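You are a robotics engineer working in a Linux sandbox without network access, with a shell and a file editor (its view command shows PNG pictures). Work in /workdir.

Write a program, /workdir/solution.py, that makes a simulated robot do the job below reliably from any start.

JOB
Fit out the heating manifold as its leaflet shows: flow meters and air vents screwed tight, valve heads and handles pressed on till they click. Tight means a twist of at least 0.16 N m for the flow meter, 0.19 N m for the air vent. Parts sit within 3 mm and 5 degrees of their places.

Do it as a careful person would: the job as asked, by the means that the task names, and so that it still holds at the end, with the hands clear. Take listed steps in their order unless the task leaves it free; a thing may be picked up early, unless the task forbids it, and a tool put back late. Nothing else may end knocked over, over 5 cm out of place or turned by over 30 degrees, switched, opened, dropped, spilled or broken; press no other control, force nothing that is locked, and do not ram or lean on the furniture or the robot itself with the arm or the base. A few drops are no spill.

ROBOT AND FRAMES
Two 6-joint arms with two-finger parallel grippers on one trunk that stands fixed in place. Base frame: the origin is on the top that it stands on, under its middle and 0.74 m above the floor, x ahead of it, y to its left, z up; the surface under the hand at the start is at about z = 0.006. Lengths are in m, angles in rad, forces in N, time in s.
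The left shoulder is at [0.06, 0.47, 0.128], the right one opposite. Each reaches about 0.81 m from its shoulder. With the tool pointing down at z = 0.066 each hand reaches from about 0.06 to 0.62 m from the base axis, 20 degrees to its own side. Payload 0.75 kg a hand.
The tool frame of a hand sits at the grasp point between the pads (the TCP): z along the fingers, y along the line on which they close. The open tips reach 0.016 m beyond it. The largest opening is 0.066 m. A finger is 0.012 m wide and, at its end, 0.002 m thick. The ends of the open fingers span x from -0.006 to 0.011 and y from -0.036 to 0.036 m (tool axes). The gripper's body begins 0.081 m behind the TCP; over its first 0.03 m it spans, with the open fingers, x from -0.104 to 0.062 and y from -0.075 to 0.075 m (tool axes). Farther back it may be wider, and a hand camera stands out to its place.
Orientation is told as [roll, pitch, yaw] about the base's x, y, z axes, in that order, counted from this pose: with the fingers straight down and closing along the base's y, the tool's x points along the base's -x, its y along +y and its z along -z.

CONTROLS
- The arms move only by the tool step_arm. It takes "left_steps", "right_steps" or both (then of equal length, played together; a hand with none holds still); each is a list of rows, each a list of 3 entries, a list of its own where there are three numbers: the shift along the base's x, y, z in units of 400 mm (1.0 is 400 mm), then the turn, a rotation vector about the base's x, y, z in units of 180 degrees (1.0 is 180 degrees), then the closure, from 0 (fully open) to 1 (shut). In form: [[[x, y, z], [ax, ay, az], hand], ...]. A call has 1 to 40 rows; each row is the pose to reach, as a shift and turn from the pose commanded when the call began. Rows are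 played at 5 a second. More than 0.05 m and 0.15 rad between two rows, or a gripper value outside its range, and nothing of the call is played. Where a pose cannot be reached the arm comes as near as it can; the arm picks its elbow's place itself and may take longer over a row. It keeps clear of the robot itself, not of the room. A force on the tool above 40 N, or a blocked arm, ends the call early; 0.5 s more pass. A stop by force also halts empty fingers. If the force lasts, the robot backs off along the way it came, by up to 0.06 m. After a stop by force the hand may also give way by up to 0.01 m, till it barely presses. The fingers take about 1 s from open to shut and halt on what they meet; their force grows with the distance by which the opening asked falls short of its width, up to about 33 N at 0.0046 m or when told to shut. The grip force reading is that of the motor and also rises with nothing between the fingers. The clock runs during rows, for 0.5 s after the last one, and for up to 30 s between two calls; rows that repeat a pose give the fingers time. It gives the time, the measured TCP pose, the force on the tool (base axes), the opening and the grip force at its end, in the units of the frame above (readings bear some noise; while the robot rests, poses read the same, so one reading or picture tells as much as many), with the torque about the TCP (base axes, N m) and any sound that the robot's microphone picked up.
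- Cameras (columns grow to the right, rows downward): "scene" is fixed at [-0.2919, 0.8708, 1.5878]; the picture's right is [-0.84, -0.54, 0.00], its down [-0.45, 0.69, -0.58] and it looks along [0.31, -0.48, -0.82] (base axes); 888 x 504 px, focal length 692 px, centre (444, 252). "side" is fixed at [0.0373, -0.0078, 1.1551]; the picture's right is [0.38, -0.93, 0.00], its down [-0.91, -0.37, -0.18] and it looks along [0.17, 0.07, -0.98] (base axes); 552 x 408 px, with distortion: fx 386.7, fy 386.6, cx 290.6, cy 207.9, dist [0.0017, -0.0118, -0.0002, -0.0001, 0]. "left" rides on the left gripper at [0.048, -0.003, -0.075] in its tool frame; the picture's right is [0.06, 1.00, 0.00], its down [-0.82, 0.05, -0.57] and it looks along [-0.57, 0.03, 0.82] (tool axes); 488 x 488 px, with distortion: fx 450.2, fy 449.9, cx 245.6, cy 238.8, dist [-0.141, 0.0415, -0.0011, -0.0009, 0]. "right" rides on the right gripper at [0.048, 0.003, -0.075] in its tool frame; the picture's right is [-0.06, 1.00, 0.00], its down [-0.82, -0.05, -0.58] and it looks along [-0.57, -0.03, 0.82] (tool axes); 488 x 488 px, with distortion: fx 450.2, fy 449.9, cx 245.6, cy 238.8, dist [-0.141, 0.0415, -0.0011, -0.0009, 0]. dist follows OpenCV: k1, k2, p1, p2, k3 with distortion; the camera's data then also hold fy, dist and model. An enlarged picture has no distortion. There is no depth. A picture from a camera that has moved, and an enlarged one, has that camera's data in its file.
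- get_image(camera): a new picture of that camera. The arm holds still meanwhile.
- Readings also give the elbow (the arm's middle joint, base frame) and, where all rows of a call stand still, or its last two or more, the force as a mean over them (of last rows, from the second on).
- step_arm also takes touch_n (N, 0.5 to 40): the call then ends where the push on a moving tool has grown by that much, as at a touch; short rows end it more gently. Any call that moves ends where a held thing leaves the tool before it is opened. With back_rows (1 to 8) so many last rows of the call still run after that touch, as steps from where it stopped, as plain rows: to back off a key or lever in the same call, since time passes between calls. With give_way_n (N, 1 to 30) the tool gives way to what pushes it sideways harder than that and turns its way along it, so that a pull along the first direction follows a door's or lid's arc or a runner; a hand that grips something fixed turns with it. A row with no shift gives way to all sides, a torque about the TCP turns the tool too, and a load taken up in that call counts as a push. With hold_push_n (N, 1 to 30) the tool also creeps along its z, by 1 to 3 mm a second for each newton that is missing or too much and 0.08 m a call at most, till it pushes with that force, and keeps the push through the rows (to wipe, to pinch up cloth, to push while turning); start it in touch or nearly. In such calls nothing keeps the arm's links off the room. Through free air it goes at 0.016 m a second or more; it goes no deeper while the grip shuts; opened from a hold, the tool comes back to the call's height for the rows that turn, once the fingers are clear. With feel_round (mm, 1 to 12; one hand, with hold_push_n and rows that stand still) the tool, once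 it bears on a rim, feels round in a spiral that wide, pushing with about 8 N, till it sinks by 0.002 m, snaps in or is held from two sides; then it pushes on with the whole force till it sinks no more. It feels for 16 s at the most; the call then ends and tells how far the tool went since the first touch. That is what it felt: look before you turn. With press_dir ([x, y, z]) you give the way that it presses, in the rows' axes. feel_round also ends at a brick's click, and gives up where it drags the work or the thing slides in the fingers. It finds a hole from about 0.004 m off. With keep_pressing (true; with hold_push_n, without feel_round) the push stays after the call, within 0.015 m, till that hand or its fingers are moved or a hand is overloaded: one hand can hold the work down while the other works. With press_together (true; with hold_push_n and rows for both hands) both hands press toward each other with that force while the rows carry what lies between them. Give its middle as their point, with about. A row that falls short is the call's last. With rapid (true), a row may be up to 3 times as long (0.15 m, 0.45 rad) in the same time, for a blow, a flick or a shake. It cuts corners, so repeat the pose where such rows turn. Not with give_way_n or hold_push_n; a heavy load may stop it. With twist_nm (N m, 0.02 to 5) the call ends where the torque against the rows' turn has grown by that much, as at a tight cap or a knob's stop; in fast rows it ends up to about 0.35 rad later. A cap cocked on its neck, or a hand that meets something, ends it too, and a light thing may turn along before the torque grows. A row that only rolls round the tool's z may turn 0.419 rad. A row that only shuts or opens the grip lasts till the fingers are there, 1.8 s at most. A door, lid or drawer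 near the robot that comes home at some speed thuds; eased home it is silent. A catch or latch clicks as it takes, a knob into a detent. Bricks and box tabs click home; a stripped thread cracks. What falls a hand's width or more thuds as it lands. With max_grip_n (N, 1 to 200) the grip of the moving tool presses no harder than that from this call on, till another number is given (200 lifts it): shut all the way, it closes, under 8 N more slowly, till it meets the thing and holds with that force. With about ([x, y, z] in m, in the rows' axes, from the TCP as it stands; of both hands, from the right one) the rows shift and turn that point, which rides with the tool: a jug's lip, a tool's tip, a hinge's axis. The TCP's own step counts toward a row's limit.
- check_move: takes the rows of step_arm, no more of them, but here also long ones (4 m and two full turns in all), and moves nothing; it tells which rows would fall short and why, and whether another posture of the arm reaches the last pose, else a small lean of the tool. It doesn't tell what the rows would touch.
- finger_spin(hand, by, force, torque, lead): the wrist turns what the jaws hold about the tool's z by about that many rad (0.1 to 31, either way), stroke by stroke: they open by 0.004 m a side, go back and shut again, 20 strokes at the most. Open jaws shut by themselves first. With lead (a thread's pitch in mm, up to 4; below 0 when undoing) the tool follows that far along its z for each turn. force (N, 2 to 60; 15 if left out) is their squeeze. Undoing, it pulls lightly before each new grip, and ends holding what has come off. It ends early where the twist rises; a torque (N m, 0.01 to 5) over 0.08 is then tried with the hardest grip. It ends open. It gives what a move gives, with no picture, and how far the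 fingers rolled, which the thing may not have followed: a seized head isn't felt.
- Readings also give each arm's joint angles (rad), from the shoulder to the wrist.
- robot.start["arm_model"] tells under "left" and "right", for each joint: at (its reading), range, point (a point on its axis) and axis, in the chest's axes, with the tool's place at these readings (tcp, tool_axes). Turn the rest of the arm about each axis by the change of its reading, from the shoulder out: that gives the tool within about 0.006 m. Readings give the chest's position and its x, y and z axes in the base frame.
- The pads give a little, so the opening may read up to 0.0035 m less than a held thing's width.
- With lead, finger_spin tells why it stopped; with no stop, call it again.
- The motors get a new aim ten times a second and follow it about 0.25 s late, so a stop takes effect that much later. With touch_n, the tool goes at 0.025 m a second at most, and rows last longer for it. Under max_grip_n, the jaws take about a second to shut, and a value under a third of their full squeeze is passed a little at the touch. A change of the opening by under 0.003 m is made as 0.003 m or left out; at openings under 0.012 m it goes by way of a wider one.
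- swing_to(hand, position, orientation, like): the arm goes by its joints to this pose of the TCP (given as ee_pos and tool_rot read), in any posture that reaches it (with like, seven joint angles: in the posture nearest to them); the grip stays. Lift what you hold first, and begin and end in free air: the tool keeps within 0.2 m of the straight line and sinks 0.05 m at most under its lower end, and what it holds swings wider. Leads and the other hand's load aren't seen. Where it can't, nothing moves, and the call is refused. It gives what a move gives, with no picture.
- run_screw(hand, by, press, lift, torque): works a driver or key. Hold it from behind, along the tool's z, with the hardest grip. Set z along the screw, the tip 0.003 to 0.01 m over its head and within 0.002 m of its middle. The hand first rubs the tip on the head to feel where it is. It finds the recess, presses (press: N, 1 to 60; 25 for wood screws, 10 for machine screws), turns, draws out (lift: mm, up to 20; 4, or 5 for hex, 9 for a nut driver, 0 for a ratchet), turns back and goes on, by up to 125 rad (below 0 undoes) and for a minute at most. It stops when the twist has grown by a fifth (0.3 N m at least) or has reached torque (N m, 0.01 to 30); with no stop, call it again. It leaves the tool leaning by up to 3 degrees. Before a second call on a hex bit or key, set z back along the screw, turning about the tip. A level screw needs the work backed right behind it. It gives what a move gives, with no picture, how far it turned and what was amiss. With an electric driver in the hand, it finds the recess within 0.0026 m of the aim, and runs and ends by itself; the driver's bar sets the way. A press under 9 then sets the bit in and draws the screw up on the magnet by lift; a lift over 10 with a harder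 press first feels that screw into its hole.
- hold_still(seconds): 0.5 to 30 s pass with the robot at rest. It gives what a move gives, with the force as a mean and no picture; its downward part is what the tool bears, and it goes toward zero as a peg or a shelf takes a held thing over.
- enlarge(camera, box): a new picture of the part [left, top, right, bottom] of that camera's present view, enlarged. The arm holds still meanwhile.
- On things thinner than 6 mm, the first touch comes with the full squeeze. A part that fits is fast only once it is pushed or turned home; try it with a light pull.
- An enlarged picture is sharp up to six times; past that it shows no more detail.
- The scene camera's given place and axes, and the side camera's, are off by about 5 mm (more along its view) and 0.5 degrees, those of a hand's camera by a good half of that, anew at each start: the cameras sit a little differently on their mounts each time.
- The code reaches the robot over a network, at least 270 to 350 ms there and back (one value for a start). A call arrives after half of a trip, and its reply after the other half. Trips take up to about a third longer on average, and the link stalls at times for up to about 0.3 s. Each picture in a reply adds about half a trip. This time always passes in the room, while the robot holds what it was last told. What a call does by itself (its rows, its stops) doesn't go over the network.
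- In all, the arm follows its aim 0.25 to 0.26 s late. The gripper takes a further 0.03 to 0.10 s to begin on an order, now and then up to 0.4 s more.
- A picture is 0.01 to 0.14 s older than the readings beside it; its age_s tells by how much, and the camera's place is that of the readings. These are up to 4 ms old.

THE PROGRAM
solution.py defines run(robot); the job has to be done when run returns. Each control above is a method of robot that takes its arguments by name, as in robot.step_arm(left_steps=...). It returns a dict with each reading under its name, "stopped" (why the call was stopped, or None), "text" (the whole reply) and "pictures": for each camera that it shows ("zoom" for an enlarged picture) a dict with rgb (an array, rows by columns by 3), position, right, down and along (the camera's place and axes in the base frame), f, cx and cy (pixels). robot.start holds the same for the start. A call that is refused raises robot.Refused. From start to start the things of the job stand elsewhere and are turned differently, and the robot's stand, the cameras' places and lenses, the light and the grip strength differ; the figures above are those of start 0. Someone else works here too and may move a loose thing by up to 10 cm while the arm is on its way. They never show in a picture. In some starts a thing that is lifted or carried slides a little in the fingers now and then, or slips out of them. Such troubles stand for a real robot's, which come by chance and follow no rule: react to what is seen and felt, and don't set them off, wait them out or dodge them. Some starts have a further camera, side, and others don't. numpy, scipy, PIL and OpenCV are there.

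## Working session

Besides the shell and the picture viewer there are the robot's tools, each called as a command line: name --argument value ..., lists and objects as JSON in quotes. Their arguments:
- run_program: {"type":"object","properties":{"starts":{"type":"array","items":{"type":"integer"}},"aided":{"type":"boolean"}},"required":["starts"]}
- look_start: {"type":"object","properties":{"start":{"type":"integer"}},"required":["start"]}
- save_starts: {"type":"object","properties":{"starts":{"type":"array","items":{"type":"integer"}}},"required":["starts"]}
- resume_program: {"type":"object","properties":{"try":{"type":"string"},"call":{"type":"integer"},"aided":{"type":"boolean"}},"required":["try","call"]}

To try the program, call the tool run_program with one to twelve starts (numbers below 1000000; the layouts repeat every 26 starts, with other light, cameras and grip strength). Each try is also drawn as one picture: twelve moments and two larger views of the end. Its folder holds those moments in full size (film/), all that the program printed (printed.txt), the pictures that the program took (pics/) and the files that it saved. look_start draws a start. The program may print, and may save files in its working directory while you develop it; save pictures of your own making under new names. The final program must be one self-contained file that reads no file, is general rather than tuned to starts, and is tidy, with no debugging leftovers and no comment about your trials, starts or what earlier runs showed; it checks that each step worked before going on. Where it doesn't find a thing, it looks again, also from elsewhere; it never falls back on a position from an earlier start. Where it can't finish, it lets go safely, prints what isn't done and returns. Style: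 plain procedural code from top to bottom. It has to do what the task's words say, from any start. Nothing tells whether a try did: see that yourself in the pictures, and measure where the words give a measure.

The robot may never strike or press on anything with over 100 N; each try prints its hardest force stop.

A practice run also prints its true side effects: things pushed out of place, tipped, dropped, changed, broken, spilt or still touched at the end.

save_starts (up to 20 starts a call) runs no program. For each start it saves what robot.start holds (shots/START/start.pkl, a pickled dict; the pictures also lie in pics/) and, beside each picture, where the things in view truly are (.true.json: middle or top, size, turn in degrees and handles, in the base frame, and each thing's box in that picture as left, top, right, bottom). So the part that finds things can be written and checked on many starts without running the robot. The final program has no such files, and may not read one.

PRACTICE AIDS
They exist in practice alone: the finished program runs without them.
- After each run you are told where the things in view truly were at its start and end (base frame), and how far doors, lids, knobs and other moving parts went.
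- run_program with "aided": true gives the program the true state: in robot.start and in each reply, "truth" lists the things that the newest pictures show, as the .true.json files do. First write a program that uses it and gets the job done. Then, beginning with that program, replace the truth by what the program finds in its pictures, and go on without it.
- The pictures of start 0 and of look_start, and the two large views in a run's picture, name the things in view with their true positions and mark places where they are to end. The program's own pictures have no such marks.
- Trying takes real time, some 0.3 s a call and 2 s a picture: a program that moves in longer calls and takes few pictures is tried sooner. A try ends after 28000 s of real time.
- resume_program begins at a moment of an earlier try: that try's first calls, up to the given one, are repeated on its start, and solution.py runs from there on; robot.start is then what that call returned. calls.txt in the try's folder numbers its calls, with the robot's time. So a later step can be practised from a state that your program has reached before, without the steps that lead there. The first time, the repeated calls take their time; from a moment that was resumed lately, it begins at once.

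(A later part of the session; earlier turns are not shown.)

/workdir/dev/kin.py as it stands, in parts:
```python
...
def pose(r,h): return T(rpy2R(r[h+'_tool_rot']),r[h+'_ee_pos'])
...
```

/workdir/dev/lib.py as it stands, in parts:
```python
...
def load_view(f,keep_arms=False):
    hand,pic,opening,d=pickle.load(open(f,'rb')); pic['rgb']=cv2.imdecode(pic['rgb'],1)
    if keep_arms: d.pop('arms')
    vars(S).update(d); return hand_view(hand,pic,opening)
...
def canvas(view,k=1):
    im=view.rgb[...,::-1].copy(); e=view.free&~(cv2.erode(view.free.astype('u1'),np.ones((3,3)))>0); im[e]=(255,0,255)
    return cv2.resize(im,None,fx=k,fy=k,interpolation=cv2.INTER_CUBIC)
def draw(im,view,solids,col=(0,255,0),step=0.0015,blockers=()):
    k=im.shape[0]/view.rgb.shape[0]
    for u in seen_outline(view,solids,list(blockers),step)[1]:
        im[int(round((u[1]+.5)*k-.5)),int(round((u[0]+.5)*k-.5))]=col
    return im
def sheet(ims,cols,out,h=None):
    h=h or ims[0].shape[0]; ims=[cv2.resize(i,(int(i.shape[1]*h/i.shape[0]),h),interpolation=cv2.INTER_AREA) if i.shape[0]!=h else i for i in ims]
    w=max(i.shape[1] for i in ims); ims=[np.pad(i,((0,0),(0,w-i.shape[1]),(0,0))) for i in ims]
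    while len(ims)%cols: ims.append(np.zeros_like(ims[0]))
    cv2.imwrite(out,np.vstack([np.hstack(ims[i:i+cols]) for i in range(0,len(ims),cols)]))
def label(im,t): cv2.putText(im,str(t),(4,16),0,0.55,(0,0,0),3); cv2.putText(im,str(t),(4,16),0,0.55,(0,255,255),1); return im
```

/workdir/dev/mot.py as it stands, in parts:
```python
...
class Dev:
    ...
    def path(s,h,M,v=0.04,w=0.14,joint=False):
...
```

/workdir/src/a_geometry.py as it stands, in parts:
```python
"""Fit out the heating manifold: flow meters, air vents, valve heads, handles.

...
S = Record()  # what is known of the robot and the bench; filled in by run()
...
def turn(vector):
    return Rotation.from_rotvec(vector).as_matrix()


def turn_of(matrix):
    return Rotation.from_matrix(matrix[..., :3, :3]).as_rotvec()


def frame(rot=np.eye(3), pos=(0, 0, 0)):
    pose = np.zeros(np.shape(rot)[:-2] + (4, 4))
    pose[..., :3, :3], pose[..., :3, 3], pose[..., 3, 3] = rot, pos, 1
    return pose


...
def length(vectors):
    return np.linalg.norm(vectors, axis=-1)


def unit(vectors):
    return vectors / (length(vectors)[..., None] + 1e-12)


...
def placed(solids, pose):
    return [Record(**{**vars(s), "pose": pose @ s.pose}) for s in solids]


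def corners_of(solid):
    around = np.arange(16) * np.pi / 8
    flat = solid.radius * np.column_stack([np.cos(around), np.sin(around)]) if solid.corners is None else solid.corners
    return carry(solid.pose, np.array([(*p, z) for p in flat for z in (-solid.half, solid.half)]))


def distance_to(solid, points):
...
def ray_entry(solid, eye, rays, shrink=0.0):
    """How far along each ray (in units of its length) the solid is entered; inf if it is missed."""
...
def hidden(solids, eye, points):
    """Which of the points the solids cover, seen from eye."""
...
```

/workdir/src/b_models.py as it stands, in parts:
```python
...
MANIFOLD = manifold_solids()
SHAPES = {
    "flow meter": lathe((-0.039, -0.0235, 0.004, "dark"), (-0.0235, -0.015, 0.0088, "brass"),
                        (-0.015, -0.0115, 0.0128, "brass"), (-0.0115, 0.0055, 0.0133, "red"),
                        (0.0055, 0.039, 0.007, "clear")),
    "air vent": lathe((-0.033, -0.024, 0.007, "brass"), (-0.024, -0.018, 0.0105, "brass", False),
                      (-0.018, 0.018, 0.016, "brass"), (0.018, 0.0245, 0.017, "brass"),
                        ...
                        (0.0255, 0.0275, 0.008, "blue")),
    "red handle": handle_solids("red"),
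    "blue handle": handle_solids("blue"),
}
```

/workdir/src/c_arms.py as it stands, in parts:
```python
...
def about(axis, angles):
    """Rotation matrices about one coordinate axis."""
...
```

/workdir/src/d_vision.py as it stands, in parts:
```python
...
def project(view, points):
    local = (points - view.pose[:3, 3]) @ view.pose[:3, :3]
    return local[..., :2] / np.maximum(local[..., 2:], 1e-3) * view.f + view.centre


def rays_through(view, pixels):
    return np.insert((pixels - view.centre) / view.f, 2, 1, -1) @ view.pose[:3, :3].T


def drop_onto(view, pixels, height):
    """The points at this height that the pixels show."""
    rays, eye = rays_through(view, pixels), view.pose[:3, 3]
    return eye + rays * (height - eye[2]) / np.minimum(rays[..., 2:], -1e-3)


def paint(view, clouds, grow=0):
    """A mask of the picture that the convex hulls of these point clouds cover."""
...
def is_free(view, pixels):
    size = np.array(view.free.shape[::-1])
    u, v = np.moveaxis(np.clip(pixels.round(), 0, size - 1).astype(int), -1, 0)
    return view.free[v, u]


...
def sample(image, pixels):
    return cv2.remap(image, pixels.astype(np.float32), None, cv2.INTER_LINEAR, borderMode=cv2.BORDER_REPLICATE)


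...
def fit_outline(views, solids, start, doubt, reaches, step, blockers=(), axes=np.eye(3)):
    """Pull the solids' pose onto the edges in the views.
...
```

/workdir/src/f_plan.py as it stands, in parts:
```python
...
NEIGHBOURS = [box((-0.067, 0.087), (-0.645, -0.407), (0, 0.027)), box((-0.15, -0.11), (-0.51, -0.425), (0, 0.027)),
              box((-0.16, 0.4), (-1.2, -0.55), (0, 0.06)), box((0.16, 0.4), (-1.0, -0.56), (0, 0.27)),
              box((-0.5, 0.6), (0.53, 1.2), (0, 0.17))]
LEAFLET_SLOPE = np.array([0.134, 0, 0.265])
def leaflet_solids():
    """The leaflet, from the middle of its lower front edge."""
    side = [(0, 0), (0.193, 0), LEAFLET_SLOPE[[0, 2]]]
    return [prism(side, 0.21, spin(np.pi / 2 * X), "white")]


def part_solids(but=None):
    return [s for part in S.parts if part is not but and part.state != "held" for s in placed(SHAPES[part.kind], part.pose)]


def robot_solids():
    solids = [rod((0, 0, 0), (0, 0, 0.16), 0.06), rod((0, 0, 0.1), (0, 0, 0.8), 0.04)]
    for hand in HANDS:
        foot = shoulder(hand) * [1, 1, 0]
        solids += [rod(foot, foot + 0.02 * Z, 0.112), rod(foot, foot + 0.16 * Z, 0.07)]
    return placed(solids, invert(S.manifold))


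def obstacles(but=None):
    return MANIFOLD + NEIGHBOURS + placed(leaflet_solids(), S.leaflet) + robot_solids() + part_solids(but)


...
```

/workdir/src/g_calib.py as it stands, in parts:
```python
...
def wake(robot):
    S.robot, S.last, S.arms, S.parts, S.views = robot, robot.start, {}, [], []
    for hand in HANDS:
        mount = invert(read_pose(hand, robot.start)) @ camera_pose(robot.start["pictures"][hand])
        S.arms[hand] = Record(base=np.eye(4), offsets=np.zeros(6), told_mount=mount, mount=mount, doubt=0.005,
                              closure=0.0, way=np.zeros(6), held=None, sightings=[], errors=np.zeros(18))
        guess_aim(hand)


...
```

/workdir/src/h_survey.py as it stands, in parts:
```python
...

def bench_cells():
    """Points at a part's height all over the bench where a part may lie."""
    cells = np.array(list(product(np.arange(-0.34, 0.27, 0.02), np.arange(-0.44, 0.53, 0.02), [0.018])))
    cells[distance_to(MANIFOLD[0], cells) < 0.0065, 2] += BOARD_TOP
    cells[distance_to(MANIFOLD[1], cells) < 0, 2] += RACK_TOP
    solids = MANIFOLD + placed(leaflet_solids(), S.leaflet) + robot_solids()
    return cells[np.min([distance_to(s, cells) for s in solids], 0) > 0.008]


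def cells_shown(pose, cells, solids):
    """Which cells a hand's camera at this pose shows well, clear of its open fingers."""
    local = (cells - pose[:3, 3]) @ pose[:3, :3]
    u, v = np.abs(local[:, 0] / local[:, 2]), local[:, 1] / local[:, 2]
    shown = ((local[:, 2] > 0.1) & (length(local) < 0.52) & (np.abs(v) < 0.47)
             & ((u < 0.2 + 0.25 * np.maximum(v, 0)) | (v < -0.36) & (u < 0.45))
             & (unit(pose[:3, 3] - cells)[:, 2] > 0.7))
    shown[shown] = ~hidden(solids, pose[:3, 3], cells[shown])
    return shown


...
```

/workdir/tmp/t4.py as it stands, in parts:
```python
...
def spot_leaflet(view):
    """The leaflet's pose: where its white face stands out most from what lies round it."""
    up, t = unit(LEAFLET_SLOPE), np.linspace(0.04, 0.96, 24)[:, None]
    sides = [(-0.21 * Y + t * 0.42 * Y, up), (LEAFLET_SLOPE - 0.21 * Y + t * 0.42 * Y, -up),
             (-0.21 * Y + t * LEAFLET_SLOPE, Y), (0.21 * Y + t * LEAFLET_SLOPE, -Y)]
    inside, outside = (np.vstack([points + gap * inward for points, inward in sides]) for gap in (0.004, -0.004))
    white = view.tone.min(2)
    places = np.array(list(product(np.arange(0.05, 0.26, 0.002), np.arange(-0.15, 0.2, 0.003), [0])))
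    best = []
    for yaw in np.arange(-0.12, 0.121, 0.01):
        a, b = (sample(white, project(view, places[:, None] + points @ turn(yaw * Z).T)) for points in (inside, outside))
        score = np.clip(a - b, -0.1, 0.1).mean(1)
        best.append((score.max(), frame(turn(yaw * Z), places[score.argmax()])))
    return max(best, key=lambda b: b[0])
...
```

View /workdir/tmp/a.png

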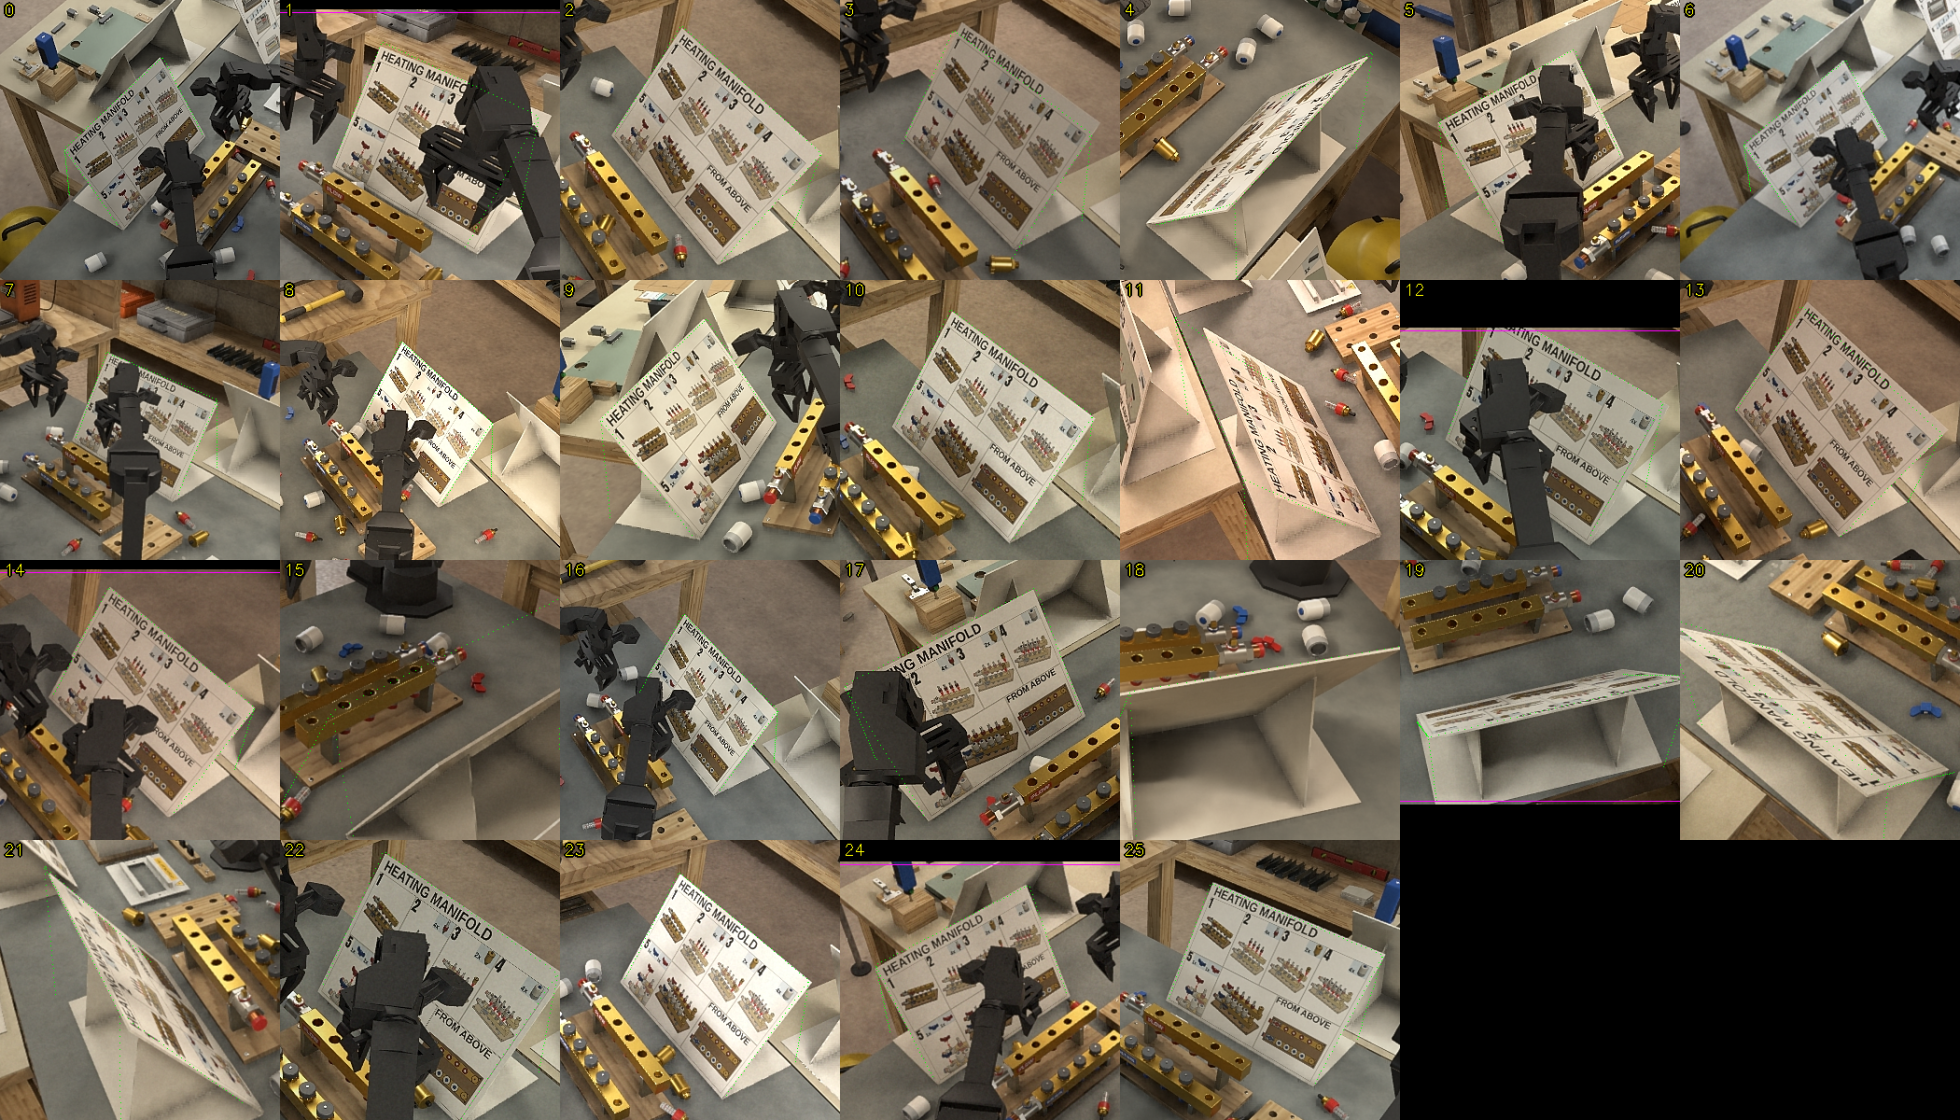

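```bash
cd /workdir; cat > src/h_parts.py <<'E'
# ---------------------------------------------------------------- making out the parts

# Mean and spread of log(red / green), log(blue / green) and log(green), each against the bench's.
TINTS = {"bench": ((0, 0, -0.1), (0.05, 0.06, 0.22)), "shadow": ((0, -0.03, -0.6), (0.07, 0.1, 0.35)),
         "wood": ((0.27, -0.3, 0.1), (0.08, 0.13, 0.5)), "brass": ((0.3, -0.95, -0.1), (0.12, 0.35, 0.5)),
         "red": ((1.1, -0.05, -0.7), (0.35, 0.15, 0.5)), "blue": ((-0.55, 0.55, -0.3), (0.25, 0.2, 0.4)),
         "white": ((0.03, 0.02, 0.5), (0.06, 0.08, 0.22)), "grey": ((0.02, 0.06, 0.25), (0.06, 0.08, 0.22)),
         "dark": ((0, 0, -0.9), (0.15, 0.2, 0.4)), "clear": ((0.05, 0.05, 0.1), (0.1, 0.1, 0.25))}
KEY_TINT = {"flow meter": "red", "air vent": "brass", "valve head": "white", "red handle": "red", "blue handle": "blue"}
LYING_HEIGHT = {"flow meter": 0.013, "air vent": 0.0165, "valve head": 0.02, "red handle": 0.008, "blue handle": 0.008}


def spot_leaflet():
    """The leaflet's pose: where its white face stands out most from what lies round it."""
    up, t = unit(LEAFLET_SLOPE), np.linspace(0.02, 0.98, 24)[:, None]
    sides = [((t - 0.5) * 0.42 * Y, up), (t * LEAFLET_SLOPE / 2 - 0.21 * Y, Y), (t * LEAFLET_SLOPE / 2 + 0.21 * Y, -Y)]
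    best = np.array([0.15, 0.03, 0])
    for step, counts in ((0.008, (12, 16, 3)), (0.002, (4, 4, 4))):
        tries = best + step * np.array(list(product(*(range(-n, n + 1) for n in counts)))) * [1, 1, 4]
        poses, score = frame(about(2, tries[:, 2]), tries * [1, 1, 0]), 0
        for view, sign in product(S.views, (1, -1)):
            points = np.vstack([edge + sign * (0.002 + step / 2) * inward for edge, inward in sides])
            pixels = project(view, points @ np.swapaxes(poses[:, :3, :3], 1, 2) + poses[:, None, :3, 3])
            white = np.where(is_free(view, pixels), sample(view.tone.min(2), pixels), np.nan)
            if sign < 0:
                score = score + np.nansum(np.clip(inside - white, -0.1, 0.1), 1)
            inside = white
        best = tries[score.argmax()]
    return poses[score.argmax()]


def weigh_tints(view):
    """Add to the view, at half size, the odds of each pixel's showing each of the parts' tints."""
    cells, eye = bench_cells(0.0), view.pose[:3, 3]
    rgb = cv2.resize(view.rgb.astype(np.float32), None, fx=0.5, fy=0.5, interpolation=cv2.INTER_AREA) + 6
    pixels = project(view, cells)
    pixels = pixels[is_free(view, pixels) & ~hidden(fixtures(), eye, cells)]
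    arm = S.arms[view.hand]
    if len(pixels) > 12:
        arm.bench_tints.append(np.median(sample(rgb, pixels[None] / 2)[0], 0))
    bench = np.log(np.median(arm.bench_tints, 0))
    bench += np.log(arm.bench_tints[-1][1]) - bench[1] if len(pixels) > 12 else 0
    r, g, b = np.moveaxis(np.log(rgb) - bench, -1, 0)
    tint = np.dstack([r - g, b - g, g]).astype(np.float32)
    chance = {name: (1 + (((tint - np.float32(mean)) / np.float32(spread)) ** 2).sum(2) / 8) ** -5.5 / np.prod(spread)
              for name, (mean, spread) in TINTS.items()}
    ground = 0.5 * chance["bench"] + 0.2 * chance["shadow"] + 0.3 * chance["wood"] + 0.1
    view.open = (view.free & ~paint(view, [corners_of(s) for s in fixtures()[2:] if s.half], 2))[::2, ::2]
    view.odds = np.array([np.clip(np.log((chance[name] + 0.1) / ground), -2, 3) * view.open for name in TINTS], np.float16)


def drawn(view, solids):
    """Sample pixels (at half size) that the solids cover, the tint meant for each, and the area each stands for."""
    eye, corners = view.pose[:3, 3], np.vstack([corners_of(s) for s in solids])
    depth = (corners.mean(0) - eye) @ view.pose[:3, 2]
    stride = max(round(0.002 * view.f / max(depth, 0.05) / 2), 1)
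    extent = np.clip(project(view, corners) / 2, 0, np.array(view.open.shape[::-1]) - 1).astype(int)
    pixels = np.stack(np.meshgrid(*map(np.arange, extent.min(0), extent.max(0), (stride, stride))), -1).reshape(-1, 2)
    entries = np.array([ray_entry(s, eye, rays_through(view, 2 * pixels + 0.5)) for s in solids])
    hit = np.isfinite(entries).any(0)
    tints = np.array([list(TINTS).index(s.colour) for s in solids])[entries.argmin(0)]
    return pixels[hit], tints[hit], (2 * stride * depth / view.f) ** 2


def likeness(view, kind, pose):
    """The odds summed over the area (cm2) where the part would show, and that area."""
    pixels, tints, area = drawn(view, placed(SHAPES[kind], pose))
    u, v = pixels.T
    return np.array([view.odds[tints, v, u].sum(dtype=float), view.open[v, u].sum()]) * area * 1e4


def ground_under(point):
    return max([0.0] + [2 * s.half for s in MANIFOLD[:2] if distance_to(s, point * [1, 1, 0]) < 0.001])


def resting_poses(kind, point):
    """The ways in which the part may rest with its middle over point."""
    low, high = np.array([(p.min(), p.max()) for p in [np.vstack([corners_of(s) for s in SHAPES[kind]])[:, 2]]])[0]
    ground, handle = ground_under(point), "handle" in kind
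    near_edge = min(abs(distance_to(s, point * [1, 1, 0] + s.half * Z)) for s in MANIFOLD[:2]) < 0.03
    ways = [(np.pi / 2 + lean, LYING_HEIGHT[kind] + abs(lean) * 0.015, 24) for lean in (0, -0.35, 0.35)[:1 + 2 * near_edge]]
    ways += [(0, -low, 24 if handle else 1), (np.pi, high, 24 if handle else 1)]
    return [frame(turn(yaw * Z) @ turn(tilt * X), (*point[:2], ground + height))
            for tilt, height, count in ways for yaw in np.arange(count) * 2 * np.pi / count]


def slide_tints(view, kind, pose, span=0.02):
    """Slide the part, keeping its height, to where the tints suit it best; gives the odds and the pose."""
    pixels, tints, area = drawn(view, placed(SHAPES[kind], pose))
    steps = np.unique(np.round(np.linspace(-1, 1, 15) * span * view.f / length(pose[:3, 3] - view.pose[:3, 3]) / 2).astype(int))
    moves = np.array(list(product(steps, steps)))
    u, v = np.moveaxis(np.clip(pixels + moves[:, None], 0, np.array(view.open.shape[::-1]) - 1), -1, 0)
    odds = view.odds[tints, v, u].sum(1, dtype=float) * area * 1e4
    middle = drop_onto(view, project(view, pose[:3, 3]) + 2 * moves[odds.argmax()], pose[2, 3])
    return odds.max(), frame(pose[:3, :3], middle)


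def blobs(view, tint):
    """Where patches of this tint lie that no known part accounts for, and their areas (cm2)."""
    known = paint(view, [corners_of(s) for s in part_solids()], 5)[::2, ::2]
    odds = view.odds[list(TINTS).index(tint)]
    mask = cv2.morphologyEx(((odds > 1.5) & ~known).astype(np.uint8), cv2.MORPH_OPEN, np.ones((3, 3)))
    _, _, stats, middles = cv2.connectedComponentsWithStats(mask)
    points = drop_onto(view, 2 * middles[1:] + 0.5, 0.018)
    areas = stats[1:, 4] * (2 * (points - view.pose[:3, 3]) @ view.pose[:3, 2] / view.f) ** 2 * 1e4
    return [(point, area) for point, area in zip(points, areas)
            if 1.2 < area < 60 and length(bench_cells(0.018) - point).min() < 0.03]


def views_of(point, views, most=4):
    """The views that show the point best."""
    def worth(view):
        ring = project(view, point + 0.025 * np.vstack([np.eye(3), -np.eye(3), np.zeros(3)]))
        u, v = np.clip(ring / 2, 0, np.array(view.open.shape[::-1]) - 1).astype(int).T
        return view.open[v, u].mean() ** 2 / length(point - view.pose[:3, 3])
    return [view for view in sorted(views, key=worth)[::-1][:most] if worth(view) > 0.4]


def fit_part(kind, pose, views, reaches=(6, 4, 3, 2)):
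    """Fit a part's pose to the views; adds how well its tints suit them."""
    doubt = [0.006, 0.006, 0.0015, 0.04, 0.04, 0.15]
    fit = fit_outline(views, SHAPES[kind], pose, doubt, reaches, 0.002, fixtures())
    odds, area = sum(likeness(view, kind, fit.pose) for view in views)
    fit.kind, fit.odds, fit.area = kind, odds / (area + 1), area
    fit.merit = odds / len(views) * fit.share
    return fit


def identify(point, tint, views):
    """The part that best accounts for a patch of tint at point."""
    views = views_of(point, views)
    if not views:
        return None
    fits = []
    for kind in (kind for kind in SHAPES if KEY_TINT[kind] == tint):
        poses = [slide_tints(views[0], kind, pose, 0.03)[1] for pose in resting_poses(kind, point)]
        poses.sort(key=lambda pose: -sum(likeness(view, kind, pose)[0] for view in views))
        fits += [fit_part(kind, pose, views) for pose in poses[:5]]
    return max(fits, key=lambda fit: fit.merit)


E
python3 - <<'E'
s=open('/workdir/src/h_survey.py').read()
a=s.index('def bench_cells'); b=s.index('def cells_shown')
s=s[:a]+'''def bench_cells(height):
    """Points at this height over the bench, wherever a part may lie."""
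    cells = np.array(list(product(np.arange(-0.34, 0.27, 0.02), np.arange(-0.44, 0.53, 0.02), [0.0])))
    if height:
        cells[:, 2] = height + np.max([2 * s.half * (distance_to(s, cells) < 0.001) for s in MANIFOLD[:2]], 0)
    return cells[np.min([distance_to(s, cells) for s in fixtures()], 0) > 0.008]


'''+s[b:]
open('/workdir/src/i_survey.py','w').write(s)
s=open('/workdir/src/f_plan.py').read()
s=s.replace('''def obstacles(but=None):
    return MANIFOLD + NEIGHBOURS + placed(leaflet_solids(), S.leaflet) + robot_solids() + part_solids(but)
''','''def fixtures():
    return MANIFOLD + NEIGHBOURS + placed(leaflet_solids(), S.leaflet) + robot_solids()


def obstacles(but=None):
    return fixtures() + part_solids(but)
''')
open('/workdir/src/f_plan.py','w').write(s)
s=open('/workdir/src/g_calib.py').read()
s=s.replace("sightings=[], errors","sightings=[], bench_tints=[], errors")
open('/workdir/src/g_calib.py','w').write(s)
E
rm src/h_survey.py
cat > tmp/t5.py <<'E'
exec(open('/workdir/dev/lib.py').read())
import functools
def load_run(run):
    F=sorted(glob.glob(f'runs/{run}/views/*.pkl')); load_view(F[-1]); V=[load_view(f,True) for f in F]
    for v,f in zip(V,F): v.name=f[-8:-4]
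    for a in S.arms.values(): a.bench_tints=[]
    S.views=V; S.parts=[]; return V
def truth(start):
    ym=min((0,.05,.1,.2),key=lambda y:abs(S.manifold[1,3]+.005-y)); T={}
    T=json.load(open(f'shots/{start%26}/pics/000_scene.true.json'))['things']
    for cam in ('side','left','right'):
        f=f'shots/{start%26}/pics/000_{cam}.true.json'
        if os.path.exists(f): T+=[t for t in json.load(open(f))['things'] if t['centre'] not in [x['centre'] for x in T]]
    for t in T: t['p']=np.array(t['centre'])-[0.345,ym-0.005,0]
    return T
if __name__=='__main__':
  for run in sys.argv[1:]:
    V=load_run(run); T=truth(int(run.split('start')[1])); t0=time.time(); S.leaflet=spot_leaflet(); 
    print(run,'leaflet',S.leaflet[:2,3],turn_of(S.leaflet)[2],[(t['p'],t['yaw']) for t in T if 'leaflet' in t['name']],time.time()-t0)
    cc={h:bench_cells(h) for h in (0.0,0.018)}; _bc=bench_cells; bench_cells=cc.get
    t0=time.time()
    for v in V[::-1]: weigh_tints(v)
    print('tints',time.time()-t0)
    seeds=sorted([(area/length(p-v.pose[:3,3]),tint,p,v.name) for v in V for tint in set(KEY_TINT.values()) for p,area in blobs(v,tint)],key=lambda s:-s[0]); print(len(seeds),time.time()-t0)
    tried=[]; ims=[]
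    for w,tint,p,name in seeds:
        if any(t==tint and length(q-p)<0.015 for t,q in tried) or any(distance_to(s,p)<0.012 for s in part_solids()): continue
        tried.append((tint,p)); f=identify(p,tint,V)
        if f is None: continue
        c=f.pose[:3,3]; t=min(T,key=lambda t:length(t['p']-c)); ok=f.odds>0.8 and f.share>0.5 and f.area>4
        print(f"{'OK ' if ok else '-- '}{name} {tint:6s}{f.kind:12s} odds {f.odds:.2f} area {f.area:.0f} share {f.share:.2f} merit {f.merit:.1f} at {np.round(c*1000)} tilt {np.degrees(np.arccos(f.pose[2,2])):.0f} | {t['name']} {np.round((c-t['p'])*1000)} {t['tilt']}")
        if ok: S.parts.append(Record(kind=f.kind,pose=f.pose,state='loose'))
        v=views_of(c,V); 
        if v:
            v=v[0]; im=draw(canvas(v,2),v,placed(SHAPES[f.kind],f.pose),(0,255,0) if ok else (0,0,255)); u=(project(v,c)*2).astype(int); im=np.pad(im,((120,120),(120,120),(0,0)))
            ims.append(label(im[u[1]:u[1]+240,u[0]:u[0]+240].copy(),f'{len(tried)} {f.kind}'))
    print(len(S.parts),time.time()-t0); sheet(ims,8,f'tmp/{run}.png'); bench_cells=_bc
E
python3 tmp/t5.py 019_start30 019_start42
```

```text
019_start30 leaflet [0.174 0.012] 0.032 [(array([0.269, 0.016, 0.133]), -88.0)] 4.9234278202056885
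tints 1.7012200355529785
153 1.8772590160369873
-- 0065 white valve head   odds 2.13 area 97 share 0.49 merit 25.5 at [-172.  141.   20.] tilt 90 | valve head [-3.  2. -0.] 90
OK 0130 white valve head   odds 2.33 area 97 share 0.68 merit 38.9 at [ 46. 381.  20.] tilt 90 | valve head [ 1. -0.  0.] 90
OK 0124 white valve head   odds 2.15 area 96 share 0.71 merit 37.0 at [ 52. 278.  21.] tilt 90 | valve head [0. 1. 1.] 90
OK 0110 white valve head   odds 1.73 area 95 share 0.73 merit 30.3 at [-153.  276.   22.] tilt 90 | valve head [1. 1. 2.] 90
OK 0061 brass air vent     odds 2.13 area 71 share 0.55 merit 21.0 at [101. -51.  20.] tilt 70 | air vent [ 1. -0.  0.] 68
OK 0065 blue  blue handle  odds 2.34 area 44 share 0.66 merit 17.4 at [-141.   30.    7.] tilt 90 | valve handle [-0. -0. -1.] 90
OK 0069 brass air vent     odds 1.82 area 62 share 0.59 merit 16.8 at [-142. -371.   18.] tilt 88 | air vent [-1. -1.  2.] 88
OK 0120 red   red handle   odds 2.47 area 44 share 0.60 merit 16.7 at [-283.  311.    7.] tilt 89 | valve handle [ 0.  1. -1.] 90
OK 0061 white valve head   odds 2.15 area 97 share 0.60 merit 31.6 at [-170.  139.   21.] tilt 90 | valve head [-1. -0.  1.] 90
-- 0048 white valve head   odds 0.22 area 80 share 0.08 merit 0.4 at [  -9. -361.   27.] tilt 179 | flow meter [39.  1. 14.] 90
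OK 0036 red   flow meter   odds 1.56 area 51 share 0.66 merit 13.3 at [ 176. -305.   13.] tilt 91 | flow meter [-1. -0. -0.] 90
OK 0053 red   flow meter   odds 1.67 area 56 share 0.66 merit 15.6 at [ -49. -363.   14.] tilt 90 | flow meter [-1. -1.  1.] 90
OK 0055 red   flow meter   odds 1.67 area 52 share 0.71 merit 15.8 at [-249.  -80.   15.] tilt 91 | flow meter [-0. -0.  2.] 90
-- 0046 white valve head   odds 0.00 area 90 share 0.17 merit 0.0 at [ -11. -358.   27.] tilt 179 | flow meter [37.  4. 14.] 90
OK 0038 red   flow meter   odds 1.57 area 52 share 0.75 merit 15.5 at [-174. -156.   14.] tilt 91 | flow meter [-1. -0.  1.] 90
-- 0040 white valve head   odds 1.22 area 97 share 0.21 merit 6.3 at [ 46. 389.  19.] tilt 89 | valve head [ 1.  8. -1.] 90
-- 0048 white valve head   odds 0.08 area 69 share 0.13 merit 0.2 at [  -8. -375.   27.] tilt 179 | flow meter [ 40. -13.  14.] 90
-- 0046 white valve head   odds -0.07 area 78 share 0.08 merit -0.1 at [  -3. -363.   28.] tilt 179 | flow meter [45. -1. 15.] 90
12 14.65340805053711
019_start42 leaflet [0.176 0.01 ] 0.0 [(array([0.269, 0.01 , 0.133]), -90.0)] 4.766549348831177
tints 1.632354974746704
150 1.7958738803863525
-- 0064 brass air vent     odds 2.35 area 69 share 0.31 merit 12.9 at [   1. -125.   29.] tilt 90 | air vent [-0. -1.  0.] 88
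-- 0053 brass air vent     odds 2.48 area 71 share 0.34 merit 15.2 at [ 8. 32. 27.] tilt 90 | air vent [ 1. -0. -2.] 88
OK 0109 white valve head   odds 1.78 area 98 share 0.59 merit 25.8 at [ 51. 247.  21.] tilt 90 | valve head [ 3. -0.  1.] 90
OK 0100 white valve head   odds 2.06 area 98 share 0.74 merit 37.5 at [-93. 407.  19.] tilt 89 | valve head [ 2. -0. -1.] 90
OK 0136 white valve head   odds 1.30 area 99 share 0.61 merit 19.8 at [-257.  210.   19.] tilt 90 | valve head [ 2. -1. -1.] 90
OK 0032 red   red handle   odds 2.70 area 44 share 0.63 merit 19.2 at [-179.   54.    7.] tilt 90 | valve handle [ 2. -1. -1.] 90
OK 0127 white valve head   odds 1.14 area 94 share 0.62 merit 16.8 at [195. 301.  21.] tilt 90 | valve head [1. 3. 1.] 90
OK 0093 blue  blue handle  odds 2.68 area 41 share 0.65 merit 18.5 at [-151.  176.    7.] tilt 91 | valve handle [ 2. -1. -1.] 90
-- 0070 brass air vent     odds 2.44 area 72 share 0.50 merit 22.2 at [   2. -124.   29.] tilt 89 | air vent [1. 0. 0.] 88
OK 0074 red   flow meter   odds 1.45 area 44 share 0.60 merit 9.7 at [ 92. -39.  13.] tilt 88 | flow meter [ 2. -1. -3.] 79
-- 0032 red   flow meter   odds 1.45 area 51 share 0.41 merit 7.8 at [133.  34.  13.] tilt 87 | flow meter [ 2. -1.  0.] 90
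OK 0064 red   flow meter   odds 1.34 area 55 share 0.80 merit 15.2 at [ -35. -355.   12.] tilt 89 | flow meter [-0.  0. -1.] 90
OK 0066 red   flow meter   odds 1.44 area 54 share 0.59 merit 11.8 at [-151. -131.   13.] tilt 90 | flow meter [ 1. -0. -0.] 90
-- 0091 brass air vent     odds 2.45 area 71 share 0.45 merit 19.7 at [ 7. 31. 27.] tilt 89 | air vent [-0. -1. -2.] 88
-- 0074 brass air vent     odds -0.42 area 60 share 0.23 merit -1.5 at [140.  25.  16.] tilt 90 | flow meter [  9. -10.   3.] 90
-- 0060 white valve head   odds 0.44 area 91 share 0.18 merit 1.8 at [204. 314.  20.] tilt 89 | valve head [10. 16.  0.] 90
-- 0049 brass air vent     odds 2.47 area 64 share 0.32 merit 13.0 at [  -0. -126.   29.] tilt 91 | air vent [-1. -2.  0.] 88
-- 0055 brass air vent     odds 1.54 area 55 share 0.25 merit 5.5 at [14. 42. 28.] tilt 90 | air vent [ 7. 10. -1.] 88
9 16.038431882858276
```

```bash
cd /workdir; python3 -c "
import cv2,numpy as np
a=cv2.imread('tmp/019_start30.png');b=cv2.imread('tmp/019_start42.png');cv2.imwrite('tmp/a.png',np.vstack([a,b]))"
```

```text
(no output)
```

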